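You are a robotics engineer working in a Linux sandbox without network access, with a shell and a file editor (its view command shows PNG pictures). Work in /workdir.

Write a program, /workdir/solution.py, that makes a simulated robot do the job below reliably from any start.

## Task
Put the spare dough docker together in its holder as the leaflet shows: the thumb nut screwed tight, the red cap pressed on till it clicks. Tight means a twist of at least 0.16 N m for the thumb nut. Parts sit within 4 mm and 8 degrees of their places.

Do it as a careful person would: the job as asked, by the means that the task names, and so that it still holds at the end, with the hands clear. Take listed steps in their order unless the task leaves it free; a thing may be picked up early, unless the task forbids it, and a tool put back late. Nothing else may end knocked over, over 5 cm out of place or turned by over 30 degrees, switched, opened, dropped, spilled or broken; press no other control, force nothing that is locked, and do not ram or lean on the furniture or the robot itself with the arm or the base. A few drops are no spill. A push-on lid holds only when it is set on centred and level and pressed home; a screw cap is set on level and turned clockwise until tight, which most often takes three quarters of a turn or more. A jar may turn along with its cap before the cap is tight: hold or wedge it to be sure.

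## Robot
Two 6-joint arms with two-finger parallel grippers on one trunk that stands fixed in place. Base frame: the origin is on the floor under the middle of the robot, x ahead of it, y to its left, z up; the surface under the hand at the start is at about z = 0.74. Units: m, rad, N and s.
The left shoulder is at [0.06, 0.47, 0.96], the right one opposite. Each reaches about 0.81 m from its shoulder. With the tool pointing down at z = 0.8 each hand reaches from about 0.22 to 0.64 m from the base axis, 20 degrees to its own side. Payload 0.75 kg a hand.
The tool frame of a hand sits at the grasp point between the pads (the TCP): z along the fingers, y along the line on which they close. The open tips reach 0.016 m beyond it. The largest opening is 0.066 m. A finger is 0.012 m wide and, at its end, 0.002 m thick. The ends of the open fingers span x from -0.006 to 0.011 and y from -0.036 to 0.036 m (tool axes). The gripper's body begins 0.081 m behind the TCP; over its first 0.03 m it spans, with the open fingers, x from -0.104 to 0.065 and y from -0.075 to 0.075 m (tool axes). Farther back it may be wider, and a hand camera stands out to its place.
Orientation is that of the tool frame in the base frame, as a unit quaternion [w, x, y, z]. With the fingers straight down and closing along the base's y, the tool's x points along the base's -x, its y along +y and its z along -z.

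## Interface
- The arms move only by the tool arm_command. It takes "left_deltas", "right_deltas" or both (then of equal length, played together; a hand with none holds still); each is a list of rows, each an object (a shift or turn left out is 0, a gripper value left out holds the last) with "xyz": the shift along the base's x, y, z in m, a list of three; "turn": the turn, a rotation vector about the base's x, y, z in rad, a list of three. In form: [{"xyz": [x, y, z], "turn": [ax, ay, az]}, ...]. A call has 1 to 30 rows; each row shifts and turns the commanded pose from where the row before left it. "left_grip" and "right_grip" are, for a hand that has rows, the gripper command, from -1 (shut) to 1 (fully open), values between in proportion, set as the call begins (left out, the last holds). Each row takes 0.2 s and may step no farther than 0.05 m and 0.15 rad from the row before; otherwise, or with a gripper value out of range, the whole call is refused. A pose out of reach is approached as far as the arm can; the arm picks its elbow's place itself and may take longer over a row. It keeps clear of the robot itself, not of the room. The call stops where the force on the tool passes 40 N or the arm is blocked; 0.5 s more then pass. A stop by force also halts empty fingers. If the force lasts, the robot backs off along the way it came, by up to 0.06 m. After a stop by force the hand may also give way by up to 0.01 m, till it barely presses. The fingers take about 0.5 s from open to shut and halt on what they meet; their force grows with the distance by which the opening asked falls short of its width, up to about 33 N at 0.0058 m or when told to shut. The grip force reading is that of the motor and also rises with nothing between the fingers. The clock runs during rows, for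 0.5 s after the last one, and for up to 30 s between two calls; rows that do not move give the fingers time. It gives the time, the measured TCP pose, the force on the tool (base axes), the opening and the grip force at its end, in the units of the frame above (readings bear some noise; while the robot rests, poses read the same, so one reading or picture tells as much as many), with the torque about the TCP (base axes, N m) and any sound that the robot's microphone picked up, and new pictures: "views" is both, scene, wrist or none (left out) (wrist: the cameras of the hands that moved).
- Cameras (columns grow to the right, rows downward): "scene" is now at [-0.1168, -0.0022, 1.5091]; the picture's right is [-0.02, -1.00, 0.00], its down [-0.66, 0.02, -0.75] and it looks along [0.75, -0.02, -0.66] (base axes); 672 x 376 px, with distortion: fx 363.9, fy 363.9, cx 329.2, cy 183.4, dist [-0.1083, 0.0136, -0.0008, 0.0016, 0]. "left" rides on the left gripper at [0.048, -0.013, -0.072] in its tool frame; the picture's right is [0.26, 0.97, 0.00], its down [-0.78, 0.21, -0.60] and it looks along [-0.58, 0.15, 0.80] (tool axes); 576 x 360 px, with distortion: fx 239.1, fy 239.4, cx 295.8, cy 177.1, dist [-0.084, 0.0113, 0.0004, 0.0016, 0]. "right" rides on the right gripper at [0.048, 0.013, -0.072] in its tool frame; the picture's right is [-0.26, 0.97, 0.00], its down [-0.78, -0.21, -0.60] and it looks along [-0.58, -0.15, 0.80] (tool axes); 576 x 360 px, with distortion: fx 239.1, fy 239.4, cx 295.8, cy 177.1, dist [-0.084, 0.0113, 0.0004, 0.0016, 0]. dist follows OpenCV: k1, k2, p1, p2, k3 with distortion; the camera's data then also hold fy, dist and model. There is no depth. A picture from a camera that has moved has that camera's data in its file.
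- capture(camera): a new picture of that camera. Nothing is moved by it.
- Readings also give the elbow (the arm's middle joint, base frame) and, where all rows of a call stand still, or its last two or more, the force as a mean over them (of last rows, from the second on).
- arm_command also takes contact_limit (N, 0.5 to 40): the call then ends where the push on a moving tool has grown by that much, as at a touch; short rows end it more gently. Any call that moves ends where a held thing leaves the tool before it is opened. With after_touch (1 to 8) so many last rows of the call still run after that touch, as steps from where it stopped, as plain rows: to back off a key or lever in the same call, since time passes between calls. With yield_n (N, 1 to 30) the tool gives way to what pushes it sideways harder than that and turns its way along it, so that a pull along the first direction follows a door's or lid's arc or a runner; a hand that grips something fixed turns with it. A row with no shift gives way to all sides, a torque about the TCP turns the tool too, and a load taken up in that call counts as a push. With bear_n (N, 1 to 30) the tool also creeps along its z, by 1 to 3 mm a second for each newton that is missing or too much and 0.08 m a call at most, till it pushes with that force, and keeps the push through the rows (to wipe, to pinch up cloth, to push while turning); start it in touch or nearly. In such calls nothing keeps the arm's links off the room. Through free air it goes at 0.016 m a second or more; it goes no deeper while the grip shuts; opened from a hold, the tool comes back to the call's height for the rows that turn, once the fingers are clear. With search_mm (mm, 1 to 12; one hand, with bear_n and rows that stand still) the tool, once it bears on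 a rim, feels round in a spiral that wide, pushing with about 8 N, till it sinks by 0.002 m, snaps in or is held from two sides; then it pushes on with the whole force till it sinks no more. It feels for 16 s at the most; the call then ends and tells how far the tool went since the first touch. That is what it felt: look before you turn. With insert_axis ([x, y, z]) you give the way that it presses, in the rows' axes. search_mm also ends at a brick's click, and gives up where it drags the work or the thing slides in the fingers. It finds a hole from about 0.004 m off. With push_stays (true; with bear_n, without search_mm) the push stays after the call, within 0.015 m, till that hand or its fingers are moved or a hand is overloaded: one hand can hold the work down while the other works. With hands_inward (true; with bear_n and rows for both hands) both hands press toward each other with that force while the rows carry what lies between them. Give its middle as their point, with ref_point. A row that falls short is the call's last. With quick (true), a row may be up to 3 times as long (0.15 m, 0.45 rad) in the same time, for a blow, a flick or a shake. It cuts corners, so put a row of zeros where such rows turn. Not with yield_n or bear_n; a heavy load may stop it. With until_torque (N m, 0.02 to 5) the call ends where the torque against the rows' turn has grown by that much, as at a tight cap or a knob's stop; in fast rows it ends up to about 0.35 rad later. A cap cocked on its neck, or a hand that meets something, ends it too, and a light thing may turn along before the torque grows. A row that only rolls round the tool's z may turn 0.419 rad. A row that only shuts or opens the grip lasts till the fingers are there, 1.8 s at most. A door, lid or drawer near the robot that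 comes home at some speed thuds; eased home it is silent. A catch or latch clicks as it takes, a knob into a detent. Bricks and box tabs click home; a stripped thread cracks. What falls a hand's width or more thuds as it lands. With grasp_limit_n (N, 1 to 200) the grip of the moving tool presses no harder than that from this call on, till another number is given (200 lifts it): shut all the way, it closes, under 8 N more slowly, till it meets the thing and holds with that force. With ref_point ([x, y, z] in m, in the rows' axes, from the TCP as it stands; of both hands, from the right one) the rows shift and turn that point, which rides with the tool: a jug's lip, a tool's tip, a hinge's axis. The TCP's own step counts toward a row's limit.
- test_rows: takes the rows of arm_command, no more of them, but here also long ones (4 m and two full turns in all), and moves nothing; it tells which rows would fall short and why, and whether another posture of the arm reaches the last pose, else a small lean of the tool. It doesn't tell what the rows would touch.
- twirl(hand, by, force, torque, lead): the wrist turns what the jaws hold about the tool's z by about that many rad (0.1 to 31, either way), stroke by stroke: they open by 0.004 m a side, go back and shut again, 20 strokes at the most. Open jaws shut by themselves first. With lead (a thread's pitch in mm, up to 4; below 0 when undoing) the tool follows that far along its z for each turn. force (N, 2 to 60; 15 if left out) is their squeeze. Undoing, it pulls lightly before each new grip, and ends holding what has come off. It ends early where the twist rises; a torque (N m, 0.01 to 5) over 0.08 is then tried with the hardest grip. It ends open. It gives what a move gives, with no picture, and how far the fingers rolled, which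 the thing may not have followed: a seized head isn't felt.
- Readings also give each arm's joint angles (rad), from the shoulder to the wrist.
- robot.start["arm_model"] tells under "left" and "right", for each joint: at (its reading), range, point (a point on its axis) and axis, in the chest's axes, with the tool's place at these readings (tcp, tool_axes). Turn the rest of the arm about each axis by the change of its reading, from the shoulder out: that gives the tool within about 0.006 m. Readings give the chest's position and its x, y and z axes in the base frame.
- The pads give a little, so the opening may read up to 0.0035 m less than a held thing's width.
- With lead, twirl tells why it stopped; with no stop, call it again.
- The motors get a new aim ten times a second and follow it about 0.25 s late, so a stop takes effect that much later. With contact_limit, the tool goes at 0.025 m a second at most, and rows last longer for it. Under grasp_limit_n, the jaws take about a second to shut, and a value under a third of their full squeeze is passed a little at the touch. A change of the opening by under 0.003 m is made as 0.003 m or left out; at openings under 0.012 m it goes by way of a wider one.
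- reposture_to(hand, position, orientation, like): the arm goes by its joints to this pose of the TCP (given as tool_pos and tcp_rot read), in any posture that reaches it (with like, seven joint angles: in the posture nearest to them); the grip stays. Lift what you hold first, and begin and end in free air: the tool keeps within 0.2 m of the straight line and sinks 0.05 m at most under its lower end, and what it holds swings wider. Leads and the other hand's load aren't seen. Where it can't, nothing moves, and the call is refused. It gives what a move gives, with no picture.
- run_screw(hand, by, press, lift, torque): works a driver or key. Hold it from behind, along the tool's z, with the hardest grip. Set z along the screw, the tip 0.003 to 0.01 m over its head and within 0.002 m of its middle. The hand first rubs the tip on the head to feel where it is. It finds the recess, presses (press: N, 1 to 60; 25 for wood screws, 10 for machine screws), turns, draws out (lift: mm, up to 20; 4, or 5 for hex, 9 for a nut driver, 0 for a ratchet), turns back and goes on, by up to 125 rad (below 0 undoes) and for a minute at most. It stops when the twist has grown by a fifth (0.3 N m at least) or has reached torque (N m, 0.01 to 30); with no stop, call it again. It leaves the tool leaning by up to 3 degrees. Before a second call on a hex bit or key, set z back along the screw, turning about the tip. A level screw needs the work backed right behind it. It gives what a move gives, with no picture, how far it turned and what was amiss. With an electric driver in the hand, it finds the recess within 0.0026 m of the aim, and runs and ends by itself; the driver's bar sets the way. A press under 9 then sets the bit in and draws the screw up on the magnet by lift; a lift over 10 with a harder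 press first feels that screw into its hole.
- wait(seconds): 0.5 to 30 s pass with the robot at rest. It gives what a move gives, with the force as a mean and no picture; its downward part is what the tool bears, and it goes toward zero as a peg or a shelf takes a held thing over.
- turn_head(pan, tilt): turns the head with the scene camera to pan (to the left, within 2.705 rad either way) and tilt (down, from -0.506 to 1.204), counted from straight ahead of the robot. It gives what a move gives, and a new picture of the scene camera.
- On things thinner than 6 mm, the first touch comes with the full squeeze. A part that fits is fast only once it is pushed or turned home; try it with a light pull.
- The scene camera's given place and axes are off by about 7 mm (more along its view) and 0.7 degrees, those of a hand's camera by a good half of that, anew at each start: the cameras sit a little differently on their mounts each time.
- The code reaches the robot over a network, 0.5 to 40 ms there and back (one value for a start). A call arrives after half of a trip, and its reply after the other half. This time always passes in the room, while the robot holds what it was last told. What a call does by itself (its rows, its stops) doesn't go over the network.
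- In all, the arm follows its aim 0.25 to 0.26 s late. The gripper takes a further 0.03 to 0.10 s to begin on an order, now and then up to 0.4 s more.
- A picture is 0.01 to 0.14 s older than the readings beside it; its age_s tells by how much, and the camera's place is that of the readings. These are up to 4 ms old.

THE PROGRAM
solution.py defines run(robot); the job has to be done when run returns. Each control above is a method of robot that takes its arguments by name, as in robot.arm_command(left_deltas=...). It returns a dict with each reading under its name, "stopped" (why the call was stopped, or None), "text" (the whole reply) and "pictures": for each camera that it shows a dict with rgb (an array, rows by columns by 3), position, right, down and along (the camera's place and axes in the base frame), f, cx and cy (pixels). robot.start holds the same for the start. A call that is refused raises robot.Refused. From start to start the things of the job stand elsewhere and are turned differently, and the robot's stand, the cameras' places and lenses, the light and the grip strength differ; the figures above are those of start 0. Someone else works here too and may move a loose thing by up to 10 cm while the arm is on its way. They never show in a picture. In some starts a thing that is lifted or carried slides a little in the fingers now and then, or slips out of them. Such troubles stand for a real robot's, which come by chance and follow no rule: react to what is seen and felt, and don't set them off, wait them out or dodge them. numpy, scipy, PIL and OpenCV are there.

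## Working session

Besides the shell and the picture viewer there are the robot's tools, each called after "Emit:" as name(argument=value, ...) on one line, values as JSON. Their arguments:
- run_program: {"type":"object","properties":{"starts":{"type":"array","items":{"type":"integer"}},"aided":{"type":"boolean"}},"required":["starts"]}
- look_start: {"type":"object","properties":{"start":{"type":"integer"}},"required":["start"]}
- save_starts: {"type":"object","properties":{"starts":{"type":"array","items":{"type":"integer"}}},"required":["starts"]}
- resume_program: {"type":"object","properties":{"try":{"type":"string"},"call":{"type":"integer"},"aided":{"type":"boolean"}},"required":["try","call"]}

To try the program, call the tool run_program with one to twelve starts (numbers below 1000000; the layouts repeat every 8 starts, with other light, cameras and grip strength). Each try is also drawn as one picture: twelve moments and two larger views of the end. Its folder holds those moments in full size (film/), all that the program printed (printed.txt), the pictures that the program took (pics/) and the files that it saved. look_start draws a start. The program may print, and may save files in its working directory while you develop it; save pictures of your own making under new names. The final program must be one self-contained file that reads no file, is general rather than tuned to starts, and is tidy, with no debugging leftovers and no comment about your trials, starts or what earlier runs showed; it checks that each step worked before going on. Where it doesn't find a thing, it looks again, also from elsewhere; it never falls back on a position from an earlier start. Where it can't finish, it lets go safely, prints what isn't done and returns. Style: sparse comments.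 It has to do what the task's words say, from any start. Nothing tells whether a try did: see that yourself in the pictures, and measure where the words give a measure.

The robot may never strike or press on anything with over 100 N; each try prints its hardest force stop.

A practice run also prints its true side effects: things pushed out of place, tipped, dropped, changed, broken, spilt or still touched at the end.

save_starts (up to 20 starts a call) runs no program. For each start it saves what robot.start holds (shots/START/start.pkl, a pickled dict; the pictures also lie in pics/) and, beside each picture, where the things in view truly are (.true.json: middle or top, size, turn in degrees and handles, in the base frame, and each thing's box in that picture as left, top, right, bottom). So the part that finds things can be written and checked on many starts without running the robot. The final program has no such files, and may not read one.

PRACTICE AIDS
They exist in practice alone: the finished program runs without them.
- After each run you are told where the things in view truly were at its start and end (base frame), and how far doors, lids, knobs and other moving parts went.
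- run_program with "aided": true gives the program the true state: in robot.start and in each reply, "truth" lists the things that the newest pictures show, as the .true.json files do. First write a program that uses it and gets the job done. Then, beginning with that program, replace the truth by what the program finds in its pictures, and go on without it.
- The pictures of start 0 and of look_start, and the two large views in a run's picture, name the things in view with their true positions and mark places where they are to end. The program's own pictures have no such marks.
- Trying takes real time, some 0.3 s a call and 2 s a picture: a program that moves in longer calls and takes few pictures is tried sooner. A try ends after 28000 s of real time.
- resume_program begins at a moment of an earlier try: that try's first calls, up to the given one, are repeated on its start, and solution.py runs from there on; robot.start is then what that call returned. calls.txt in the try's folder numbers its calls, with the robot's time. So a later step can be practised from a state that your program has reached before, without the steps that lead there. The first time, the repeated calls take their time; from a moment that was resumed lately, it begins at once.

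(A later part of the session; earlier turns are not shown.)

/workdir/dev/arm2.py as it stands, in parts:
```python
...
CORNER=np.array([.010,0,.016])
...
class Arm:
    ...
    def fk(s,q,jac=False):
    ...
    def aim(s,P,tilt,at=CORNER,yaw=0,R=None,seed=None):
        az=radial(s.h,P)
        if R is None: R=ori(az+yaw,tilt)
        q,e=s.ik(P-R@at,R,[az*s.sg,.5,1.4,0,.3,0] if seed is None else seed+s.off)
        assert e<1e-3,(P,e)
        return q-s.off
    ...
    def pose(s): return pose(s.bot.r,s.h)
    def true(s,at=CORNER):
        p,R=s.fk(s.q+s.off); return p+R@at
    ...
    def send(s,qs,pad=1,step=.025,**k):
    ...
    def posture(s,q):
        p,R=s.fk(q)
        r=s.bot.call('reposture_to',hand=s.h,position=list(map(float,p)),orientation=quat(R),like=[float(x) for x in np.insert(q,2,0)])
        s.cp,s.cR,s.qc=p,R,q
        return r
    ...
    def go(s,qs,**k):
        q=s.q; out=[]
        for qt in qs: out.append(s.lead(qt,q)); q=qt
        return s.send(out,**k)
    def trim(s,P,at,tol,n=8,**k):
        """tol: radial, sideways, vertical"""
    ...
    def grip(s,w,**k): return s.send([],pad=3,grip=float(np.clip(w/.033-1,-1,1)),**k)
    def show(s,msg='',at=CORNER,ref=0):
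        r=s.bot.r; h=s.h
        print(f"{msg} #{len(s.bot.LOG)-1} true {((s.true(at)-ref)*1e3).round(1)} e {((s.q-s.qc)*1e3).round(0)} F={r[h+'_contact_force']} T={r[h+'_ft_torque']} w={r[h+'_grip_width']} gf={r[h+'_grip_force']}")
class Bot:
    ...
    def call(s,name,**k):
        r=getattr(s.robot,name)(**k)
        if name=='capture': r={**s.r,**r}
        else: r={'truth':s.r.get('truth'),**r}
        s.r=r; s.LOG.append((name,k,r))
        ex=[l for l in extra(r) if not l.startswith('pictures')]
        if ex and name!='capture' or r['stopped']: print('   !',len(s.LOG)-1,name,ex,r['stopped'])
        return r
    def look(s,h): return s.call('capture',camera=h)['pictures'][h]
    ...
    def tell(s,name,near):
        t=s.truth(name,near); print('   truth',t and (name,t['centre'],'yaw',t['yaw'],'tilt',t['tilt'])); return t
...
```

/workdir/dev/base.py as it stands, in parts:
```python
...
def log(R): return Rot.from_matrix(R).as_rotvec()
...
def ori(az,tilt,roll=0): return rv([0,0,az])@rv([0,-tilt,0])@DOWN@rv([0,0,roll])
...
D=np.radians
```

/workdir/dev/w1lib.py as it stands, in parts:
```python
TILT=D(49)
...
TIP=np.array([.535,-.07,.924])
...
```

```bash
cd /workdir; d=$(ls -d runs/* | tail -1); cat $d/printed.txt | cut -c1-190; ls $d/pics | grep png
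```

```text
   truth ('thumb nut', [0.356, -0.3, 0.746], 'yaw', -129.0, 'tilt', 0)
q [ 29.6  24.5 154.1   0.3 -46.4  -4.4]
above #5 true [ 4.   1.5 20.4] e [-1.  5.  1.  4. 15. -1.] F=[-1.2, -0.3, 2.7] T=[-0.09, 0.11, 0.02] w=0.0439 gf=0.1
above #6 true [ 2.2  1.2 13.6] e [ 3.  7. -9.  5.  3.  3.] F=[1.7, 1.3, 1.9] T=[-0.05, 0.1, -0.07] w=0.0439 gf=0.0
     trim 0 [-0.5  0.  -2.8] [ 3.  7. -9.  5.  3.  3.]
sink #7 true [-3.4 -2.7  1.6] e [ 1.  8.  5.  5. -4. -3.] F=[-1.3, -1.6, 5.2] T=[-0.02, 0.16, 0.09] w=0.0439 gf=0.1
shut #9 true [-3.7 -1.8  1.4] e [ 9.  9.  4. 16. -4. -3.] F=[-0.9, -1.4, 2.7] T=[0.07, -0.07, 0.02] w=0.0283 gf=26.7
   truth ('thumb nut', [0.355, -0.299, 0.746], 'yaw', -130.0, 'tilt', 0)
in hand [ 4.0753  0.     15.6818] [-0.7385 -0.0028 -0.6743]
up #11 true [ 354.9 -299.3  972.1] e [  2.  17.  15.  11.  -2. -11.] F=[0.2, 0.5, -2.1] T=[0.11, -0.11, 0.0] w=0.0283 gf=25.8
-70 [ 54.  59.  30. -47.  88.  81.]
-50 [ 53.  42.  62. -49.  62.  78.]
-30 [ 49.  33.  78. -48.  40.  65.]
0 [40. 28. 87. -0. 19. -4.]
30 [ 31.  33.  78.  48.  40. -74.]
50 [ 27.  42.  63.  49.  62. -87.]
70 [ 25.  58.  31.  48.  87. -90.]
over #12 true [-0.1  0.9 35.9] e [ 5.  9. 15. -7. -8.  2.] F=[-4.9, -2.6, -0.9] T=[-0.06, -0.07, -0.08] w=0.0283 gf=26.2
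over #13 true [ 0.  -0.1  8.9] e [ 4.  8. -4. -9.  6.  0.] F=[1.2, 0.5, 1.0] T=[-0.04, 0.07, 0.14] w=0.0283 gf=26.4
     trim 0 [ 0.1  0.1 -2.9] [ 4.  8. -4. -9.  6.  0.]
   truth ('thumb nut', [0.533, -0.069, 0.939], 'yaw', -75.0, 'tilt', 0)
tilt 0.3946262328596652
sink #15 true [-0.2 -1.1  2.3] e [-0.  8.  7. -4.  2.  0.] F=[-3.1, -1.7, 0.2] T=[0.03, -0.02, -0.03] w=0.0283 gf=26.0
sink #16 true [-0.3 -1.3 -0.7] e [ 0.  4.  5. -2.  2.  0.] F=[-2.6, -2.1, 2.1] T=[0.02, 0.04, 0.07] w=0.0283 gf=25.6
sink #17 true [-0.2 -1.  -0.5] e [ 0. -0.  4. -0.  2. -0.] F=[-5.0, -1.7, 4.8] T=[0.04, 0.01, 0.07] w=0.0283 gf=26.5
sink #18 true [-0.2 -1.  -0.6] e [ 0. -1.  5.  0.  2. -0.] F=[-4.5, -1.8, 4.0] T=[0.02, 0.02, 0.03] w=0.0283 gf=26.0
sink #19 true [ 0.1 -0.8 -1. ] e [ 0.  0.  5.  0.  0. -0.] F=[-1.1, -1.3, 3.2] T=[0.05, 0.06, 0.03] w=0.0283 gf=25.5
sink #20 true [ 0.2 -0.9 -1.2] e [-0. -1.  6. -0.  2. -0.] F=[0.0, -0.3, 3.7] T=[0.04, 0.1, 0.04] w=0.0283 gf=26.0
sink #21 true [ 0.4 -1.  -1.2] e [-0. -1.  6. -0.  1.  0.] F=[-0.8, -0.9, 3.4] T=[0.0, 0.08, 0.09] w=0.0283 gf=25.6
   truth ('thumb nut', [0.533, -0.07, 0.929], 'yaw', -75.0, 'tilt', 1)
   truth ('docker frame', [0.625, -0.07, 0.838], 'yaw', -90.0, 'tilt', 0)
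yaw 30 #23 true [  0.4  -2.1 -10.7] e [ -5.  49.  -6. -16.  12.  18.] F=[6.3, 3.2, -3.3] T=[-0.01, 0.21, 0.12] w=0.0283 gf=26.1
yaw 15 #24 true [ -0.7  -0.7 -17.3] e [-4. 44. -4.  2. 13. -0.] F=[6.9, 3.1, -2.7] T=[0.03, 0.22, 0.06] w=0.0283 gf=25.9
yaw 0 #25 true [ -0.7  -0.5 -17.6] e [-2. 31.  5.  1.  0.  5.] F=[4.1, 2.1, -0.9] T=[-0.02, 0.25, 0.04] w=0.0283 gf=26.0
   truth ('thumb nut', [0.534, -0.07, 0.913], 'yaw', -121.0, 'tilt', 0)
   truth ('docker frame', [0.625, -0.071, 0.838], 'yaw', -90.0, 'tilt', 0)
yaw -15 #27 true [ -1.2   1.6 -17.8] e [  1.   2.  11.   7.   1. -10.] F=[-4.2, -5.6, 2.4] T=[0.11, 0.04, 0.11] w=0.0283 gf=26.0
yaw -30 #28 true [ -0.8   1.8 -17.9] e [-0.  1. 13.  5. -5. -7.] F=[-5.0, -3.5, 2.6] T=[0.03, 0.06, 0.09] w=0.0283 gf=25.8
yaw -45 #29 true [ -0.2   2.1 -18. ] e [-0.  2. 14. -1. -8. -2.] F=[-1.8, -4.4, 2.9] T=[0.09, 0.05, 0.13] w=0.0283 gf=25.5
   truth ('thumb nut', [0.535, -0.07, 0.913], 'yaw', -166.0, 'tilt', 0)
   truth ('docker frame', [0.626, -0.071, 0.838], 'yaw', -91.0, 'tilt', 0)
open #31 true [ -0.9   0.8 -22.4] e [-0.  9. 13.  2. -1.  1.] F=[-3.5, -4.7, 0.5] T=[0.06, -0.05, 0.09] w=0.0421 gf=0.0
   truth ('thumb nut', [0.535, -0.07, 0.913], 'yaw', -166.0, 'tilt', 0)
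   truth ('docker frame', [0.626, -0.071, 0.838], 'yaw', -91.0, 'tilt', 0)
000_left.png
000_right.png
000_scene.png
005_right.png
009_right.png
011_right.png
017_right.png
026_right.png
031_right.png
036_right.png
038_right.png
```

```bash
cd /workdir; cat > dev/w3.py <<'E'
def work(b):
    a=b.arm['right']; name='thumb nut'; b.verbose=False
    at=CORNER+ori(0,TILT).T@np.array([0,0,.005]); 
    z=.913
    def arc(y0,y1,z):
        out=[]; q=a.q
        for y in np.linspace(y0,y1,int(abs(y1-y0)/7.5)+1)[1:]:
            q=a.aim(np.r_[TIP[:2],z],TILT,at,yaw=D(y),seed=q); out.append(q)
        return out
    for k in range(32):
        C=np.r_[TIP[:2],z]
        a.go(arc(-45,45,z+.001),pad=0); a.show(f'{k} back',at,C)
        a.trim(C,at,[.001,.002,.0025],n=3)
        a.grip(0); a.show('   shut',at,C)
        r=a.go(arc(45,-45,a.true(at)[2]-.001),pad=0,until_torque=.25); a.show('   turn',at,C)
        a.grip(.042); a.show('   open',at,C)
        if k%3==0 or 'torque' in r['text'].split('clock')[0]:
            b.look(a.h); t=b.tell(name,TIP); b.tell('docker frame',TIP); z=t['centre'][2]
        if 'now the measured' in r['text']: break
E
cat dev/base.py dev/arm2.py dev/w1lib.py dev/w3.py > solution.py; tail -5 runs/009_start8/calls.txt
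```

```text
28 40.4 s arm_command
29 41.9 s arm_command
30 42.0 s capture
31 43.3 s arm_command
32 43.3 s capture
```

Emit:
resume_program(try="009_start8", call=32, aided=true)

```text
start 8: the program ran to its end; ended at 979 s after 299 calls; force stops 0; side effects: none; picture: runs/010_start8/film.png
truly, at the start (base frame, m): brass bush middle [0.665, -0.129, 0.744], turned -69.0 degrees; spiked wheel middle [0.421, 0.05, 0.745], turned -72.0 degrees; wheel spacer middle [0.48, -0.126, 0.744], turned -65.0 degrees; spiked wheel middle [0.421, 0.158, 0.745], turned -59.0 degrees; wheel spacer middle [0.548, -0.141, 0.744], turned -106.0 degrees; spiked wheel middle [0.475, 0.254, 0.745], turned -92.0 degrees; wheel spacer middle [0.518, -0.361, 0.744], turned -82.0 degrees; spiked wheel middle [0.525, 0.021, 0.745], turned -48.0 degrees; wheel spacer middle [0.535, -0.207, 0.744], turned -79.0 degrees; spiked wheel middle [0.563, 0.134, 0.745], turned -75.0 degrees; wheel spacer middle [0.59, -0.275, 0.744], turned -83.0 degrees; spiked wheel middle [0.6, 0.237, 0.745], turned -36.0 degrees; brass bush middle [0.607, -0.228, 0.744], turned -76.0 degrees; thumb nut middle [0.356, -0.3, 0.746], turned -129.0 degrees; axle cap middle [0.547, -0.299, 0.748], turned -114.0 degrees; docker frame middle [0.626, -0.07, 0.838], turned -90.0 degrees
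truly, at the end (base frame, m): brass bush middle [0.665, -0.129, 0.744], turned -69.0 degrees; spiked wheel middle [0.421, 0.05, 0.745], turned -72.0 degrees; wheel spacer middle [0.423, -0.137, 0.744], turned -46.0 degrees; spiked wheel middle [0.421, 0.158, 0.745], turned -59.0 degrees; wheel spacer middle [0.548, -0.141, 0.744], turned -106.0 degrees; spiked wheel middle [0.475, 0.254, 0.745], turned -92.0 degrees; wheel spacer middle [0.518, -0.361, 0.744], turned -82.0 degrees; spiked wheel middle [0.525, 0.021, 0.745], turned -48.0 degrees; wheel spacer middle [0.535, -0.207, 0.744], turned -79.0 degrees; spiked wheel middle [0.563, 0.134, 0.745], turned -75.0 degrees; wheel spacer middle [0.59, -0.275, 0.744], turned -83.0 degrees; spiked wheel middle [0.6, 0.237, 0.745], turned -36.0 degrees; thumb nut middle [0.605, -0.067, 0.835], turned 111.0 degrees; axle cap middle [0.547, -0.299, 0.748], turned -114.0 degrees; docker frame middle [0.568, -0.158, 0.776], turned -143.0 degrees; dough docker leaflet middle [0.8, 0.22, 0.873], turned -93.0 degrees
2.] F=[-2.8, -4.9, 0.8] T=[0.06, -0.01, 0.1] w=0.0 gf=19.8
   open #261 true [-5.   7.4 21.2] e [ 13. -11. -16.  35.  35. -25.] F=[-3.9, -3.7, 2.1] T=[0.06, -0.04, 0.07] w=0.0416 gf=0.0
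   truth ('thumb nut', [0.605, -0.067, 0.835], 'yaw', 111.0, 'tilt', 59)
   truth ('docker frame', [0.568, -0.158, 0.776], 'yaw', -143.0, 'tilt', 59)
28 back #264 true [-5.2  7.1 13.2] e [ 19. -19.  11. -23.   2.  58.] F=[-4.5, -0.9, 0.4] T=[-0.02, -0.09, -0.09] w=0.0416 gf=0.0
   shut #268 true [-2.3  3.   6.3] e [ 13. -15.   4. -21.   6.  54.] F=[-2.3, -1.2, 1.1] T=[0.02, 0.02, -0.01] w=0.0 gf=20.2
   turn #270 true [-3.6  7.7 19.1] e [ 10.  -8. -16.  34.  26. -32.] F=[-1.7, -4.5, 1.5] T=[0.07, -0.02, 0.07] w=0.0 gf=19.7
   open #271 true [-3.5  7.2 19.9] e [ 11.  -6. -22.  36.  36. -32.] F=[-3.7, -4.8, 0.6] T=[0.08, 0.0, 0.11] w=0.0419 gf=0.0
29 back #273 true [-5.8  8.5 14. ] e [ 23. -21.  11. -26.  -2.  67.] F=[-4.8, -1.4, 0.5] T=[-0.02, -0.09, -0.12] w=0.0419 gf=0.0
   shut #277 true [-3.1  3.1  7.4] e [ 13. -17.   4. -20.  12.  54.] F=[-5.2, -1.7, -0.4] T=[0.02, -0.01, -0.03] w=0.0 gf=19.2
   turn #279 true [-4.3  8.4 20. ] e [ 13.  -6. -17.  29.  30. -21.] F=[-3.6, -4.0, 0.5] T=[0.0, -0.05, 0.1] w=0.0 gf=19.2
   open #280 true [-4.4  8.4 19.5] e [ 14.  -5. -19.  30.  32. -21.] F=[-2.5, -3.6, 1.9] T=[0.09, -0.01, 0.09] w=0.0414 gf=0.0
30 back #282 true [-3.3  7.8 15.7] e [ 19. -19.   4. -23.   1.  70.] F=[-5.2, -3.1, 0.4] T=[0.04, -0.04, -0.13] w=0.0414 gf=0.1
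   shut #286 true [-4.4  3.   7. ] e [ 15. -17.   2. -28.   7.  61.] F=[-1.3, -2.0, 1.7] T=[0.03, 0.02, 0.03] w=0.0 gf=19.4
   turn #288 true [-4.3  8.6 19.2] e [ 11.  -7. -17.  37.  26. -38.] F=[-3.6, -4.4, 0.8] T=[0.04, -0.09, 0.09] w=0.0 gf=19.2
   open #289 true [-3.6  8.  19.1] e [ 12.  -0. -29.  38.  40. -36.] F=[-2.9, -5.0, 1.4] T=[0.08, -0.04, 0.1] w=0.0414 gf=0.0
   truth ('thumb nut', [0.605, -0.067, 0.835], 'yaw', 111.0, 'tilt', 59)
   truth ('docker frame', [0.568, -0.158, 0.776], 'yaw', -143.0, 'tilt', 59)
31 back #292 true [-3.9  7.3 13.8] e [ 18. -18.   9. -18.  -0.  60.] F=[-4.9, -2.3, 1.3] T=[0.05, -0.04, -0.09] w=0.0414 gf=0.2
   shut #296 true [-3.8  2.1  6.4] e [ 13. -13.  -2. -24.   7.  56.] F=[-1.9, -2.2, 1.4] T=[0.04, 0.05, 0.03] w=0.0 gf=20.7
   turn #298 true [-3.   8.9 18.6] e [ 11.  -3. -22.  32.  27. -26.] F=[-2.8, -4.9, 1.2] T=[0.04, -0.05, 0.1] w=0.0 gf=21.4
   open #299 true [-3.1  9.4 18.4] e [ 12.   2. -34.  43.  36. -33.] F=[-2.5, -4.5, 0.6] T=[0.09, 0.0, 0.08] w=0.0419 gf=0.1
```

```bash
cd /workdir; d=$(ls -d runs/* | tail -1); echo $d; cat $d/printed.txt | cut -c1-190
```

```text
runs/010_start8
0 back #2 true [1.9 2.3 7.6] e [ -0.  16. -26.  -0.  30.  36.] F=[-5.3, -1.6, 0.2] T=[0.05, 0.0, -0.08] w=0.0421 gf=0.1
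   shut #6 true [-1.   4.4  5. ] e [ -1.  18. -34.  -2.  28.  35.] F=[-2.8, -0.9, 1.7] T=[0.03, 0.03, 0.04] w=0.0285 gf=25.9
   turn #8 true [1.6 3.4 9.6] e [-3.  3. -1.  6. -5. -4.] F=[-2.6, -3.4, -1.1] T=[0.12, -0.08, 0.15] w=0.0283 gf=26.4
   open #9 true [ 1.8  3.9 11.8] e [ -2.   5. -12.   8.   6.  -4.] F=[-3.4, -4.1, 0.2] T=[0.08, -0.05, 0.14] w=0.0421 gf=0.1
   truth ('thumb nut', [0.535, -0.069, 0.912], 'yaw', 102.0, 'tilt', 0)
   truth ('docker frame', [0.625, -0.07, 0.838], 'yaw', -91.0, 'tilt', 0)
1 back #12 true [1.  1.9 8.5] e [ -0.  11. -20.   0.  29.  37.] F=[-4.3, -2.8, -0.8] T=[0.03, -0.04, -0.07] w=0.0421 gf=0.1
   shut #16 true [-1.2  3.5  5. ] e [ -1.  14. -27.  -3.  25.  40.] F=[-1.9, -1.3, 1.8] T=[-0.03, 0.08, 0.01] w=0.0288 gf=25.5
   turn #18 true [ 1.4  3.2 10. ] e [-2.  3. -3.  4. -0. -0.] F=[-1.8, -3.3, -2.1] T=[0.17, -0.13, 0.14] w=0.0283 gf=24.6
   open #19 true [ 0.6  3.6 11. ] e [ 0.  3. -7.  5.  7.  1.] F=[-2.6, -4.9, -0.3] T=[0.04, -0.06, 0.07] w=0.0421 gf=0.0
2 back #21 true [1.5 3.4 9.1] e [  3.  10. -21.  -2.  21.  39.] F=[-5.3, -3.1, 1.2] T=[0.04, -0.05, -0.12] w=0.0421 gf=0.0
   shut #25 true [0.5 2.4 7. ] e [  2.  16. -36.  -4.  32.  45.] F=[-4.5, -1.8, -0.2] T=[0.02, 0.01, -0.06] w=0.0283 gf=25.5
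   turn #27 true [ 1.6  2.3 12. ] e [-4.  2. -2.  8. -0. -1.] F=[-1.7, -4.7, -1.2] T=[0.18, -0.15, 0.12] w=0.0281 gf=25.4
   open #28 true [ 0.6  3.8 12. ] e [-0.  6. -9.  8.  7. -2.] F=[-1.8, -3.9, 0.3] T=[0.02, 0.0, 0.05] w=0.0421 gf=0.1
3 back #30 true [1.3 2.4 8.8] e [  2.   9. -20.  -7.  23.  40.] F=[-5.3, -2.6, -0.7] T=[0.05, -0.09, -0.04] w=0.0421 gf=0.1
   shut #34 true [-1.   1.3  4.9] e [  2.  10. -20.  -3.  25.  34.] F=[-4.6, -2.3, 0.0] T=[0.03, -0.03, -0.07] w=0.0285 gf=25.8
   turn #36 true [0.6 2.6 9.8] e [-1.  1. -0.  4.  2.  4.] F=[-2.1, -4.4, -2.4] T=[0.16, -0.15, 0.13] w=0.0281 gf=26.5
   open #37 true [0.2 3.1 9.8] e [-0.  2. -1.  4.  3.  4.] F=[-0.3, -0.7, -0.4] T=[-0.01, 0.01, 0.01] w=0.0421 gf=0.1
   truth ('thumb nut', [0.536, -0.069, 0.912], 'yaw', -170.0, 'tilt', 0)
   truth ('docker frame', [0.626, -0.071, 0.838], 'yaw', -91.0, 'tilt', 0)
4 back #40 true [-0.1  2.9  9.3] e [  5.   4. -14. -10.  19.  39.] F=[-5.4, -2.4, -0.2] T=[0.05, -0.06, -0.07] w=0.0421 gf=0.0
   shut #44 true [-1.7  1.7  5.5] e [ -1.   5. -14.  -3.  21.  29.] F=[-1.5, -0.7, 0.2] T=[-0.09, 0.08, 0.09] w=0.0283 gf=25.7
   turn #46 true [-0.4  2.4 11.4] e [-1. -3.  3.  8.  2. -1.] F=[-2.4, -3.5, -2.4] T=[0.18, -0.1, 0.14] w=0.0281 gf=25.7
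   open #47 true [-1.4  2.9 12.5] e [ 2. -2. -2.  9. 11. -1.] F=[-3.1, -3.8, -0.4] T=[0.07, -0.07, 0.11] w=0.0421 gf=0.1
5 back #49 true [-0.2  3.3  9.7] e [  5.   4. -13.  -3.  19.  41.] F=[-4.9, -2.6, -0.5] T=[0.07, -0.04, -0.08] w=0.0421 gf=0.0
   shut #53 true [-2.3  0.6  5.3] e [ 4.  2. -8. -3. 19. 35.] F=[-4.6, -2.5, -0.4] T=[0.04, 0.02, -0.02] w=0.0283 gf=26.1
   turn #55 true [ 0.1  3.1 12.4] e [ -1.  -1.  -6.  14.   6. -11.] F=[-2.4, -4.3, -2.3] T=[0.18, -0.16, 0.15] w=0.0281 gf=26.7
   open #56 true [-1.   4.8 12.9] e [ 4. -0. -6.  7.  9.  0.] F=[-2.3, -1.6, -0.2] T=[0.12, 0.02, 0.07] w=0.0421 gf=0.0
6 back #58 true [-0.6  3.5 10.1] e [ 6.  1. -9. -5. 15. 43.] F=[-4.6, -2.6, 0.6] T=[0.04, -0.02, -0.09] w=0.0421 gf=0.0
   shut #62 true [-0.6  2.5  7.2] e [  5.   4. -20. -12.  25.  44.] F=[-3.0, -2.1, -0.3] T=[0.02, 0.04, 0.03] w=0.0281 gf=26.0
   turn #64 true [ 0.1  3.1 13.3] e [-0.  1. -4.  9.  5. -2.] F=[-1.8, -2.9, -1.4] T=[0.2, -0.13, 0.17] w=0.0278 gf=25.9
   open #65 true [-0.7  3.6 14.7] e [ 2.  1. -9.  9. 13. -4.] F=[-2.5, -4.5, -0.1] T=[0.06, -0.04, 0.09] w=0.0419 gf=0.0
   truth ('thumb nut', [0.535, -0.068, 0.911], 'yaw', -80.0, 'tilt', 1)
   truth ('docker frame', [0.626, -0.07, 0.838], 'yaw', -91.0, 'tilt', 1)
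7 back #68 true [-1.9  2.9  9.3] e [ 6. -1. -4. -3. 17. 38.] F=[-5.1, -1.4, 0.0] T=[0.03, -0.05, -0.08] w=0.0419 gf=0.0
   shut #72 true [-1.9  2.3  6.9] e [ 8. -1. -9. -9. 16. 40.] F=[-3.7, -1.5, 0.2] T=[0.05, 0.0, -0.06] w=0.0283 gf=26.3
   turn #74 true [-1.1  4.2 14.1] e [ 2. -3. -2. 10.  5. -4.] F=[-2.6, -4.4, -2.0] T=[0.15, -0.09, 0.11] w=0.0281 gf=25.2
   open #75 true [-1.2  4.3 15.3] e [ 3. -1. -8. 11. 13. -4.] F=[-2.6, -4.9, -0.1] T=[0.07, -0.04, 0.07] w=0.0421 gf=0.2
8 back #77 true [-1.8  3.8 11.3] e [ 8. -4. -3. -3. 14. 40.] F=[-6.5, -2.6, 0.9] T=[0.07, -0.05, -0.11] w=0.0421 gf=0.0
   shut #81 true [-1.6  1.9  5.7] e [ 7. -4. -3. -4. 18. 38.] F=[-4.2, -2.4, 0.0] T=[0.02, 0.07, 0.02] w=0.0283 gf=26.2
   turn #83 true [-0.9  3.6 13.1] e [ 2. -3.  0.  6.  5.  7.] F=[-1.3, -3.3, -1.2] T=[0.24, -0.15, 0.12] w=0.0281 gf=26.3
   open #84 true [-2.4  5.4 13.2] e [ 7.  1. -9.  7. 16.  2.] F=[-1.0, -1.6, 1.0] T=[0.07, 0.02, 0.05] w=0.0421 gf=0.1
9 back #86 true [-2.1  3.3 12.1] e [ 7. -7. -0. -2. 14. 41.] F=[-6.6, -2.7, 0.7] T=[0.07, -0.07, -0.14] w=0.0421 gf=0.1
   shut #90 true [-0.9  1.5  6.3] e [ 4. -4. -6. -5. 20. 38.] F=[-4.1, -1.5, 0.4] T=[0.02, 0.04, 0.02] w=0.0283 gf=26.4
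   turn #92 true [-2.   4.1 14.4] e [ 4. -2. -6. 12. 14. -4.] F=[-3.3, -3.6, -1.8] T=[0.2, -0.16, 0.14] w=0.0281 gf=26.3
   open #93 true [-3.   5.5 14.6] e [ 7. -2. -8. 12. 16. -6.] F=[-3.0, -4.0, -0.1] T=[0.07, -0.05, 0.08] w=0.0421 gf=0.1
   truth ('thumb nut', [0.535, -0.07, 0.91], 'yaw', 11.0, 'tilt', 0)
   truth ('docker frame', [0.625, -0.07, 0.838], 'yaw', -90.0, 'tilt', 0)
10 back #96 true [-1.9  4.3 11.4] e [ 8. -4. -4. -3. 14. 40.] F=[-5.4, -1.9, -1.2] T=[0.03, 0.01, -0.09] w=0.0421 gf=0.1
   shut #100 true [-2.4  1.7  6.3] e [ 7. -8.  0. -5. 18. 41.] F=[-3.0, -1.6, 1.0] T=[0.0, 0.15, 0.1] w=0.0285 gf=26.3
   turn #102 true [-3.6  3.9 14.9] e [ 7. -9.  7.  3. 10. 13.] F=[-2.0, -4.5, -2.3] T=[0.23, -0.13, 0.13] w=0.0283 gf=25.9
   open #103 true [-4.8  5.  14.8] e [10. -8.  5.  3. 13.  8.] F=[-2.8, -2.8, -0.6] T=[0.11, 0.01, 0.06] w=0.0421 gf=0.1
11 back #105 true [-3.  4. 12.] e [ 9. -8.  0. -5. 14. 45.] F=[-4.9, -1.6, -0.1] T=[0.04, -0.05, -0.07] w=0.0421 gf=0.1
   shut #109 true [-1.2  2.   6.3] e [ 7. -6. -7. -5. 19. 45.] F=[-3.9, -2.3, 0.9] T=[0.04, 0.08, -0.05] w=0.0283 gf=26.2
   turn #111 true [-2.7  4.4 15.6] e [ 5. -6. -3. 10. 13.  3.] F=[-2.3, -4.1, -0.6] T=[0.24, -0.08, 0.16] w=0.0281 gf=25.1
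   open #112 true [-3.9  5.5 15.5] e [ 9. -4. -6. 10. 18. -1.] F=[-2.6, -3.0, 0.8] T=[0.1, -0.04, 0.06] w=0.0421 gf=0.0
12 back #114 true [-3.3  5.2 12.9] e [11. -7. -4. -6. 16. 49.] F=[-5.7, -2.2, 0.2] T=[0.08, -0.02, -0.09] w=0.0421 gf=0.2
   shut #118 true [-3.4  1.6  7.3] e [  8.  -5.  -4. -14.  14.  47.] F=[-0.9, -0.5, -0.1] T=[-0.09, -0.02, -0.02] w=0.0283 gf=26.5
   turn #120 true [-4.1  3.9 17.4] e [  7. -11.   2.  10.  15.   5.] F=[-2.9, -4.7, -2.3] T=[0.2, -0.1, 0.13] w=0.0281 gf=25.7
   open #121 true [-4.7  4.2 17.4] e [  8. -11.   2.  10.  17.   1.] F=[-1.0, -2.0, -0.2] T=[0.05, -0.01, -0.02] w=0.0421 gf=0.1
   truth ('thumb nut', [0.535, -0.071, 0.909], 'yaw', 102.0, 'tilt', 0)
   truth ('docker frame', [0.626, -0.07, 0.838], 'yaw', -90.0, 'tilt', 0)
13 back #124 true [-5.   4.7 14.2] e [ 12. -16.   6.  -7.  12.  50.] F=[-5.3, -2.5, 0.2] T=[0.06, 0.0, -0.06] w=0.0421 gf=0.0
   shut #128 true [-1.5  0.5 12.8] e [  6. -14. -10. -10.  16.  40.] F=[-3.1, -1.7, 2.2] T=[0.03, -0.25, -0.15] w=0.0071 gf=26.3
   turn #130 true [-2.1  2.5 22.6] e [  4.  -5.  -8.  12.  22. -17.] F=[-2.0, -4.6, -1.3] T=[0.03, -0.07, 0.17] w=0.0067 gf=26.4
   open #131 true [-5.1  6.3 23.1] e [12. -4. -9. 11. 24. -3.] F=[-1.2, -2.6, 1.0] T=[0.1, -0.01, 0.04] w=0.0416 gf=0.1
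14 back #133 true [-4.5  5.1 14.2] e [ 13. -14.   3.  -7.  12.  53.] F=[-5.7, -1.6, 0.1] T=[0.04, -0.02, -0.14] w=0.0416 gf=0.0
   shut #137 true [ 1.1  0.  10.5] e [  3. -10.  -9. -10.  18.  38.] F=[-1.2, -1.7, 2.1] T=[0.0, -0.08, 0.04] w=0.0182 gf=26.3
   turn #139 true [-3.4  2.9 19.9] e [  6.  -6.  -4.  12.  22. -10.] F=[-2.6, -4.5, -0.3] T=[0.01, -0.06, 0.1] w=0.0067 gf=25.7
   open #140 true [-4.9  5.5 21.8] e [ 12.  -6. -10.  11.  27.  -1.] F=[-3.4, -5.4, -0.9] T=[0.09, -0.1, 0.11] w=0.0416 gf=0.0
15 back #142 true [-2.8  4.9 14.2] e [ 11. -11.  -1.  -6.  12.  52.] F=[-5.1, -3.4, 0.1] T=[0.05, -0.04, -0.11] w=0.0416 gf=0.0
   shut #146 true [ 0.2  0.4 10.2] e [  3. -14.  -3.  -3.  17.  41.] F=[-0.6, -1.9, 2.2] T=[0.01, -0.08, 0.05] w=0.0182 gf=26.4
   turn #148 true [-2.3  2.5 20.7] e [  4.  -7.  -7.  15.  22. -20.] F=[-2.3, -4.4, 0.0] T=[0.09, -0.04, 0.16] w=0.0067 gf=25.8
   open #149 true [-4.8  5.8 20.7] e [11. -5. -9. 11. 24. -6.] F=[-1.4, -2.4, 0.7] T=[0.07, 0.02, 0.01] w=0.0416 gf=0.1
   truth ('thumb nut', [0.535, -0.07, 0.908], 'yaw', 35.0, 'tilt', 0)
   truth ('docker frame', [0.625, -0.071, 0.838], 'yaw', -91.0, 'tilt', 0)
16 back #152 true [-4.7  4.4 13.9] e [ 12. -16.   7.  -9.  11.  50.] F=[-5.5, -1.9, 0.6] T=[0.03, -0.06, -0.09] w=0.0416 gf=0.1
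   shut #156 true [-2.5  2.4  8.1] e [ 10. -16.   4.  -8.  12.  45.] F=[-3.3, -1.7, 0.7] T=[-0.02, 0.1, 0.0] w=0.0281 gf=25.8
   turn #158 true [-2.9  4.4 18.6] e [  7.  -4. -11.  13.  24.  -1.] F=[-2.6, -4.2, -0.7] T=[0.17, -0.13, 0.08] w=0.0281 gf=25.8
   open #159 true [-4.   6.1 18.8] e [ 10.  -3. -14.  14.  26.  -5.] F=[-1.7, -2.7, -0.6] T=[-0.01, -0.02, 0.07] w=0.0421 gf=0.0
17 back #161 true [-4.6  3.8 14.3] e [ 10. -16.   7.  -4.  15.  45.] F=[-5.8, -1.2, 0.2] T=[0.07, -0.03, -0.09] w=0.0421 gf=0.1
   shut #165 true [-4.   0.1  8. ] e [  7. -16.   4.  -7.  13.  44.] F=[-1.4, -0.8, 3.1] T=[-0.03, 0.03, 0.11] w=0.0283 gf=25.8
   turn #167 true [-3.9  4.8 20.5] e [  8.  -8. -11.  15.  26.   2.] F=[-2.5, -3.9, -1.0] T=[0.22, -0.04, 0.13] w=0.0281 gf=24.8
   open #168 true [-4.8  5.8 20.8] e [ 12.  -6. -15.  15.  32.  -5.] F=[-3.0, -3.9, 0.5] T=[0.09, 0.0, 0.05] w=0.0421 gf=0.0
18 back #170 true [-3.5  4.6 15.7] e [ 11. -16.   2.  -9.  12.  47.] F=[-4.8, -2.0, 0.1] T=[0.04, -0.13, -0.07] w=0.0421 gf=0.0
   shut #174 true [-1.9  0.9 11.5] e [  7. -15.  -4. -10.  13.  46.] F=[-0.6, -1.3, 2.0] T=[-0.01, -0.05, 0.07] w=0.0184 gf=25.7
   turn #176 true [-3.3  2.3 22.3] e [  6.  -8.  -7.  14.  27. -14.] F=[-2.4, -5.2, 0.5] T=[0.04, 0.01, 0.1] w=0.0067 gf=25.9
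   open #177 true [-5.5  6.4 24.5] e [ 14.  -6. -15.  13.  33.  -5.] F=[-2.9, -4.2, -0.3] T=[0.09, 0.0, 0.07] w=0.0416 gf=0.0
   truth ('thumb nut', [0.535, -0.07, 0.908], 'yaw', -143.0, 'tilt', 0)
   truth ('docker frame', [0.625, -0.07, 0.838], 'yaw', -90.0, 'tilt', 0)
19 back #180 true [-5.2  5.2 15. ] e [ 14. -19.   9.  -9.   8.  52.] F=[-5.4, -2.7, 0.8] T=[0.06, -0.04, -0.1] w=0.0416 gf=0.2
   shut #184 true [-0.6  0.8 10.4] e [  6. -16.  -2.  -5.   7.  42.] F=[-1.8, -1.9, 1.8] T=[0.03, -0.15, -0.06] w=0.0184 gf=26.3
   turn #186 true [-2.9  2.8 20.8] e [  6.  -7.  -4.  10.  22. -10.] F=[-2.5, -4.7, 0.1] T=[0.04, -0.03, 0.11] w=0.0067 gf=26.2
   open #187 true [-5.4  6.3 23.3] e [ 13.  -7. -15.  17.  31.  -8.] F=[-3.4, -4.5, -0.5] T=[0.05, -0.05, 0.09] w=0.0416 gf=0.0
20 back #189 true [-4.3  6.7 16.3] e [ 15. -13.  -5. -13.  14.  61.] F=[-5.5, -3.2, 0.2] T=[0.04, 0.0, -0.08] w=0.0416 gf=0.1
   shut #193 true [ 0.2  1.1 12.9] e [  6. -19.  -7. -14.  10.  42.] F=[-4.0, -2.6, 1.9] T=[-0.06, -0.19, -0.05] w=0.0071 gf=26.0
   turn #195 true [-4.   5.3 27.9] e [ 10. -13.  -7.   6.  22. -14.] F=[-3.1, -4.9, 0.9] T=[0.07, -0.07, 0.14] w=0.0069 gf=25.8
   open #196 true [-4.9  6.3 26.7] e [ 12.  -6. -19.  17.  34. -12.] F=[-3.4, -4.6, 0.4] T=[0.03, -0.04, 0.11] w=0.0419 gf=0.1
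21 back #198 true [-5.2  5.5 16.2] e [ 15. -21.  10.  -8.   7.  50.] F=[-5.3, -2.1, 1.0] T=[0.06, -0.08, -0.09] w=0.0419 gf=0.1
   shut #202 true [-3.9  3.3  8.9] e [ 12. -17.   4.  -7.  16.  47.] F=[-3.1, -1.1, 2.0] T=[0.0, 0.09, 0.12] w=0.029 gf=25.7
   turn #204 true [-5.7  7.  19.9] e [ 13.  -3. -16.  19.  30.  -6.] F=[-3.3, -4.1, -1.7] T=[0.21, -0.07, 0.08] w=0.029 gf=26.0
   open #205 true [-5.6  6.9 20.8] e [ 14.  -3. -17.  14.  33.  -3.] F=[-2.6, -3.3, -0.6] T=[0.07, 0.03, 0.06] w=0.0419 gf=0.1
   truth ('thumb nut', [0.607, -0.067, 0.835], 'yaw', 111.0, 'tilt', 61)
   truth ('docker frame', [0.569, -0.158, 0.777], 'yaw', -141.0, 'tilt', 61)
22 back #208 true [-5.5  6.5 16. ] e [ 18. -26.  18. -16.   1.  56.] F=[-4.3, -2.4, 0.9] T=[0.07, -0.01, -0.1] w=0.0419 gf=0.0
   shut #212 true [-4.2  2.7  9.3] e [ 12. -19.   5.  -9.   7.  44.] F=[-2.3, -1.4, 0.8] T=[-0.03, -0.07, -0.11] w=0.0 gf=19.6
   turn #214 true [-5.4  6.4 23. ] e [ 14. -18.   6.   8.  21.  -7.] F=[-3.3, -5.7, 0.0] T=[0.02, 0.0, 0.07] w=0.0 gf=20.1
   open #215 true [-5.7  6.  22.3] e [ 14. -14.  -3.  20.  31.  -7.] F=[-2.7, -4.1, 1.3] T=[0.01, 0.0, -0.02] w=0.0421 gf=0.2
23 back #217 true [-5.4  6.7 15.8] e [ 18. -26.  18. -16.  -1.  56.] F=[-4.7, -1.6, 1.9] T=[0.03, -0.07, -0.11] w=0.0421 gf=0.0
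   shut #221 true [-4.1  2.8  8.6] e [ 11. -18.   6.  -7.   7.  38.] F=[0.8, 0.2, 1.0] T=[0.04, -0.01, -0.05] w=0.0 gf=20.1
   turn #223 true [-5.7  6.8 23.5] e [ 14. -20.   4.  15.  22. -11.] F=[-3.8, -3.9, 0.8] T=[0.03, -0.02, 0.11] w=0.0 gf=20.3
   open #224 true [-4.2  7.1 23.8] e [ 14. -11. -13.  21.  36. -14.] F=[-1.1, -1.2, 0.8] T=[-0.08, 0.04, -0.07] w=0.0416 gf=0.1
24 back #226 true [-4.5  7.1 15.6] e [ 18. -21.   8. -22.   5.  63.] F=[-4.1, -2.0, 0.8] T=[0.03, -0.06, -0.11] w=0.0416 gf=0.0
   shut #230 true [-2.9  3.   7.9] e [ 13. -20.  10. -16.   5.  47.] F=[0.6, 0.1, 1.2] T=[-0.05, 0.02, 0.0] w=0.0 gf=20.3
   turn #232 true [-4.7  5.8 22.2] e [ 10. -18.  -1.  27.  24. -25.] F=[-1.8, -4.4, 1.0] T=[0.06, -0.01, 0.08] w=0.0 gf=20.8
   open #233 true [-5.   5.8 21.2] e [ 12. -13.  -8.  28.  33. -20.] F=[-2.0, -2.9, 1.6] T=[-0.04, -0.04, 0.01] w=0.0419 gf=0.0
   truth ('thumb nut', [0.605, -0.067, 0.835], 'yaw', 111.0, 'tilt', 59)
   truth ('docker frame', [0.568, -0.158, 0.776], 'yaw', -143.0, 'tilt', 59)
25 back #236 true [-4.7  5.3 15.7] e [ 14. -25.  19.  -9.   4.  47.] F=[-4.5, -2.7, 1.2] T=[0.02, -0.04, -0.06] w=0.0419 gf=0.0
   shut #240 true [-3.9  1.4  9.6] e [ 12. -21.   6. -17.   4.  53.] F=[-0.1, -0.3, 0.3] T=[-0.01, -0.06, -0.02] w=0.0 gf=19.7
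   turn #242 true [-5.2  7.6 23.8] e [ 13. -13. -11.  33.  29. -28.] F=[-2.6, -3.6, 1.5] T=[0.05, -0.06, 0.13] w=0.0 gf=19.6
   open #243 true [-5.   7.8 23.3] e [ 14.  -9. -16.  33.  35. -26.] F=[-3.9, -4.7, 1.4] T=[0.07, 0.01, 0.09] w=0.0421 gf=0.0
26 back #245 true [-4.   6.9 15.3] e [ 18. -21.   8. -24.   2.  65.] F=[-4.9, -2.0, 1.2] T=[0.0, -0.05, -0.09] w=0.0421 gf=0.0
   shut #249 true [-2.7  2.   7.1] e [ 10. -16.   3. -18.  16.  52.] F=[-4.7, -3.4, 1.6] T=[0.02, 0.03, 0.01] w=0.0 gf=18.1
   turn #251 true [-5.1  8.4 19.8] e [ 15.  -9. -10.  19.  29. -20.] F=[-2.2, -4.7, 0.6] T=[0.01, -0.02, 0.07] w=0.0 gf=18.2
   open #252 true [-6.3  8.1 19.1] e [ 15.  -8. -14.  35.  34. -20.] F=[-2.6, -3.7, 1.2] T=[0.0, -0.03, 0.04] w=0.0419 gf=0.0
27 back #254 true [-4.3  7.2 15.7] e [ 20. -22.   7. -30.   2.  74.] F=[-3.9, -1.7, 0.8] T=[0.04, -0.01, -0.1] w=0.0419 gf=0.0
   shut #258 true [-3.5  3.   7.1] e [ 14. -18.   6. -26.  10.  58.] F=[0.6, 0.6, 1.2] T=[0.05, 0.08, 0.07] w=0.0 gf=19.3
   turn #260 true [-4.8  7.4 21.7] e [ 13. -16.  -3.  21.  23. -22.] F=[-2.8, -4.9, 0.8] T=[0.06, -0.01, 0.1] w=0.0 gf=19.8
   open #261 true [-5.   7.4 21.2] e [ 13. -11. -16.  35.  35. -25.] F=[-3.9, -3.7, 2.1] T=[0.06, -0.04, 0.07] w=0.0416 gf=0.0
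   truth ('thumb nut', [0.605, -0.067, 0.835], 'yaw', 111.0, 'tilt', 59)
   truth ('docker frame', [0.568, -0.158, 0.776], 'yaw', -143.0, 'tilt', 59)
28 back #264 true [-5.2  7.1 13.2] e [ 19. -19.  11. -23.   2.  58.] F=[-4.5, -0.9, 0.4] T=[-0.02, -0.09, -0.09] w=0.0416 gf=0.0
   shut #268 true [-2.3  3.   6.3] e [ 13. -15.   4. -21.   6.  54.] F=[-2.3, -1.2, 1.1] T=[0.02, 0.02, -0.01] w=0.0 gf=20.2
   turn #270 true [-3.6  7.7 19.1] e [ 10.  -8. -16.  34.  26. -32.] F=[-1.7, -4.5, 1.5] T=[0.07, -0.02, 0.07] w=0.0 gf=19.7
   open #271 true [-3.5  7.2 19.9] e [ 11.  -6. -22.  36.  36. -32.] F=[-3.7, -4.8, 0.6] T=[0.08, 0.0, 0.11] w=0.0419 gf=0.0
29 back #273 true [-5.8  8.5 14. ] e [ 23. -21.  11. -26.  -2.  67.] F=[-4.8, -1.4, 0.5] T=[-0.02, -0.09, -0.12] w=0.0419 gf=0.0
   shut #277 true [-3.1  3.1  7.4] e [ 13. -17.   4. -20.  12.  54.] F=[-5.2, -1.7, -0.4] T=[0.02, -0.01, -0.03] w=0.0 gf=19.2
   turn #279 true [-4.3  8.4 20. ] e [ 13.  -6. -17.  29.  30. -21.] F=[-3.6, -4.0, 0.5] T=[0.0, -0.05, 0.1] w=0.0 gf=19.2
   open #280 true [-4.4  8.4 19.5] e [ 14.  -5. -19.  30.  32. -21.] F=[-2.5, -3.6, 1.9] T=[0.09, -0.01, 0.09] w=0.0414 gf=0.0
30 back #282 true [-3.3  7.8 15.7] e [ 19. -19.   4. -23.   1.  70.] F=[-5.2, -3.1, 0.4] T=[0.04, -0.04, -0.13] w=0.0414 gf=0.1
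   shut #286 true [-4.4  3.   7. ] e [ 15. -17.   2. -28.   7.  61.] F=[-1.3, -2.0, 1.7] T=[0.03, 0.02, 0.03] w=0.0 gf=19.4
   turn #288 true [-4.3  8.6 19.2] e [ 11.  -7. -17.  37.  26. -38.] F=[-3.6, -4.4, 0.8] T=[0.04, -0.09, 0.09] w=0.0 gf=19.2
   open #289 true [-3.6  8.  19.1] e [ 12.  -0. -29.  38.  40. -36.] F=[-2.9, -5.0, 1.4] T=[0.08, -0.04, 0.1] w=0.0414 gf=0.0
   truth ('thumb nut', [0.605, -0.067, 0.835], 'yaw', 111.0, 'tilt', 59)
   truth ('docker frame', [0.568, -0.158, 0.776], 'yaw', -143.0, 'tilt', 59)
31 back #292 true [-3.9  7.3 13.8] e [ 18. -18.   9. -18.  -0.  60.] F=[-4.9, -2.3, 1.3] T=[0.05, -0.04, -0.09] w=0.0414 gf=0.2
   shut #296 true [-3.8  2.1  6.4] e [ 13. -13.  -2. -24.   7.  56.] F=[-1.9, -2.2, 1.4] T=[0.04, 0.05, 0.03] w=0.0 gf=20.7
   turn #298 true [-3.   8.9 18.6] e [ 11.  -3. -22.  32.  27. -26.] F=[-2.8, -4.9, 1.2] T=[0.04, -0.05, 0.1] w=0.0 gf=21.4
   open #299 true [-3.1  9.4 18.4] e [ 12.   2. -34.  43.  36. -33.] F=[-2.5, -4.5, 0.6] T=[0.09, 0.0, 0.08] w=0.0419 gf=0.1
```

```bash
cd /workdir
cat > dev/w4.py <<'E'
def work(b):
    a=b.arm['right']; b.verbose=False
    P=np.array([.45,-.25,.93]); q0=a.aim(P,TILT,yaw=D(20)); dq=np.array([.03,.08,.06,.05,.05,.05])
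    rng=np.random.default_rng(0)
    def probe(msg):
        a.send([q0-dq]); a.send([q0]); q=a.q
        print(msg,((q-q0)*1e3).round(1),((a.pose[0]-a.fk(q0)[0])*1e3).round(1),(log(a.pose[1]@a.fk(q0)[1].T)*1e3).round(1))
    a.posture(q0)
    for i in range(4):
        a.posture(q0-dq); a.posture(q0); print('repost',((a.q-q0)*1e3).round(1),((a.pose[0]-a.fk(q0)[0])*1e3).round(1),b.r['clock'])
    for i in range(3): probe('plain')
    for i in range(3):
        for j in range(4): b.call('arm_command',right_deltas=[{'xyz':[.002,.002,.002]},{'xyz':[-.002,-.002,-.002]}]*15)
        probe('exact small')
    a.posture(q0)
    for i in range(3):
        for j in range(4): b.call('arm_command',right_deltas=[{'xyz':[.02,.02,.02]},{'xyz':[-.02,-.02,-.02]}]*15)
        probe('exact big')
    a.posture(q0)
    for i in range(3):
        for j in range(4): b.call('arm_command',right_deltas=[{'xyz':[.00204]*3},{'xyz':[.00204]*3},{'xyz':[-.00408]*3}]*10)
        probe('round')
    a.posture(q0)
    for i in range(3):
        for j in range(4): b.call('arm_command',right_deltas=[{'turn':[0,0,.1004]},{'turn':[0,0,-.0502]},{'turn':[0,0,-.0502]}]*10)
        probe('turn')
    for j in (0,1,2,4):
        out=[]
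        a.posture(q0-dq); a.posture(q0); qa=a.q
        for k in range(1,6):
            q=q0.copy(); q[j]+=k*.001; a.posture(q); out.append((a.q-qa)[j]*1e3)
        print('small reposture',j,np.round(out,1),((a.q-qa)*1e3).round(1),b.r['clock'])
E
cat dev/base.py dev/arm2.py dev/w1lib.py dev/w4.py > solution.py
```

```text
(no output)
```

Emit:
run_program(starts=[8])

```text
start 8: the program ran to its end; ended at 387 s after 118 calls; force stops 0; side effects: none; picture: runs/011_start8/film.png
truly, at the start (base frame, m): brass bush middle [0.665, -0.129, 0.744], turned -69.0 degrees; spiked wheel middle [0.421, 0.05, 0.745], turned -72.0 degrees; wheel spacer middle [0.48, -0.126, 0.744], turned -65.0 degrees; spiked wheel middle [0.421, 0.158, 0.745], turned -59.0 degrees; wheel spacer middle [0.548, -0.141, 0.744], turned -106.0 degrees; spiked wheel middle [0.475, 0.254, 0.745], turned -92.0 degrees; wheel spacer middle [0.518, -0.361, 0.744], turned -82.0 degrees; spiked wheel middle [0.525, 0.021, 0.745], turned -48.0 degrees; wheel spacer middle [0.535, -0.207, 0.744], turned -79.0 degrees; spiked wheel middle [0.563, 0.134, 0.745], turned -75.0 degrees; wheel spacer middle [0.59, -0.275, 0.744], turned -83.0 degrees; spiked wheel middle [0.6, 0.237, 0.745], turned -36.0 degrees; brass bush middle [0.607, -0.228, 0.744], turned -76.0 degrees; thumb nut middle [0.356, -0.3, 0.746], turned -129.0 degrees; axle cap middle [0.547, -0.299, 0.748], turned -114.0 degrees; docker frame middle [0.626, -0.07, 0.838], turned -90.0 degrees
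truly, at the end (base frame, m): brass bush middle [0.665, -0.129, 0.744], turned -69.0 degrees; spiked wheel middle [0.421, 0.05, 0.745], turned -72.0 degrees; wheel spacer middle [0.48, -0.126, 0.744], turned -65.0 degrees; spiked wheel middle [0.421, 0.158, 0.745], turned -59.0 degrees; wheel spacer middle [0.548, -0.141, 0.744], turned -106.0 degrees; spiked wheel middle [0.475, 0.254, 0.745], turned -92.0 degrees; wheel spacer middle [0.518, -0.361, 0.744], turned -82.0 degrees; spiked wheel middle [0.525, 0.021, 0.745], turned -48.0 degrees; wheel spacer middle [0.535, -0.207, 0.744], turned -79.0 degrees; spiked wheel middle [0.563, 0.134, 0.745], turned -75.0 degrees; wheel spacer middle [0.59, -0.275, 0.744], turned -83.0 degrees; spiked wheel middle [0.6, 0.237, 0.745], turned -36.0 degrees; brass bush middle [0.607, -0.228, 0.744], turned -76.0 degrees; thumb nut middle [0.356, -0.3, 0.746], turned -129.0 degrees; axle cap middle [0.547, -0.299, 0.748], turned -114.0 degrees; docker frame middle [0.626, -0.07, 0.838], turned -90.0 degrees
repost [-3.8  1.5  0.6  0.  -3.8 -9.4] [ 1. -2. -1.] 4.1
repost [-3.3  1.1  0.5 -1.7 -5.4 -9.2] [ 1.  -2.  -0.7] 5.8
repost [-2.7  1.2 -0.9 -9.8 -4.2  0.8] [ 1.1 -2.  -0.8] 7.4
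repost [ -4.2   3.6  -4.3 -15.9   1.1   4.7] [ 1.2 -1.8 -1.1] 9.1
plain [-2.   8.   0.2  5.2 -5.7 -9.4] [ 1.1 -1.4 -3.2] [-5.5  0.6 -2.9]
plain [  0.5   0.7   5.8   9.4  -5.7 -15.2] [-0.8 -0.6 -1.8] [-4.3 -3.7 -1.1]
plain [  3.1  -0.3   3.5  -8.7 -10.8   5.7] [-0.4 -0.8 -1.6] [-9.8 -0.6 -3.6]
exact small [ -5.3   6.2  -8.7 -16.7  -2.6  14.5] [ 3.3 -2.1 -0.3] [-5.9 -0.7 -6.4]
exact small [  1.3  -2.2   2.1 -15.7  -7.5  18.8] [-0.5 -1.3 -0.7] [-5.5  4.4 -7.4]
exact small [-4.   9.8 -6.8  0.1 -2.8 -9.4] [ 2.9 -1.3 -1.7] [-6.7 -4.9 -0.2]
exact big [ 1.6  4.2 -1.6 -4.7 -9.6  5.6] [ 1.2 -0.5 -1.3] [-5.9 -0.7 -6.4]
exact big [ -8.6   8.   -3.1   4.1   1.2 -11.4] [ 2.5 -2.6 -2.1] [-4.7 -1.  -3.2]
exact big [ -6.6   1.4  -2.5 -17.    1.4  11.5] [ 1.1 -2.8 -0.8] [-7.4  2.7 -1.8]
round [-13.9 -10.6  28.4  26.2  -0.9 -41.3] [-4.4 -7.1 -4.3] [-6.6 -1.1 -4.8]
round [ -24.3  -14.5   56.4   74.    -2.4 -100.4] [ -8.8 -12.2  -9.5] [-9.1 -0.3 -5.2]
round [ -27.9   -9.6   66.4  103.3    4.3 -135.3] [-10.6 -12.6 -13.2] [-3.8  3.6  0.6]
turn [ -2.2  -2.6  10.7   7.1 -11.   -2.5] [-0.9 -3.1 -2.2] [ -4.3   1.8 -12.9]
turn [  1.5  -6.6  13.1   2.2 -17.7   5.6] [-1.7 -2.9 -1.7] [ -5.2  -0.8 -18. ]
turn [  6.7  -2.5   1.7 -22.  -25.   39.5] [ 1.  -1.8 -0.7] [ -8.7   2.1 -24.9]
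small reposture 0 [0.1 2.1 2.2 5.3 5.4] [5.4 2.3 2.6 5.8 0.  4.9] 370.9
small reposture 1 [1.3 3.8 3.8 3.9 5.4] [ 3.6  5.4  5.4  4.9 -0.1  1.9] 376.2
small reposture 2 [1.2 1.4 1.6 2.8 3.6] [ 0.3  3.1  3.6 -0.1  5.1  8.7] 381.5
small reposture 4 [ 0.2 10.9 11.1 11.1 11.1] [ 0.5  4.3  2.8  8.8 11.1 -2.1] 386.8
```

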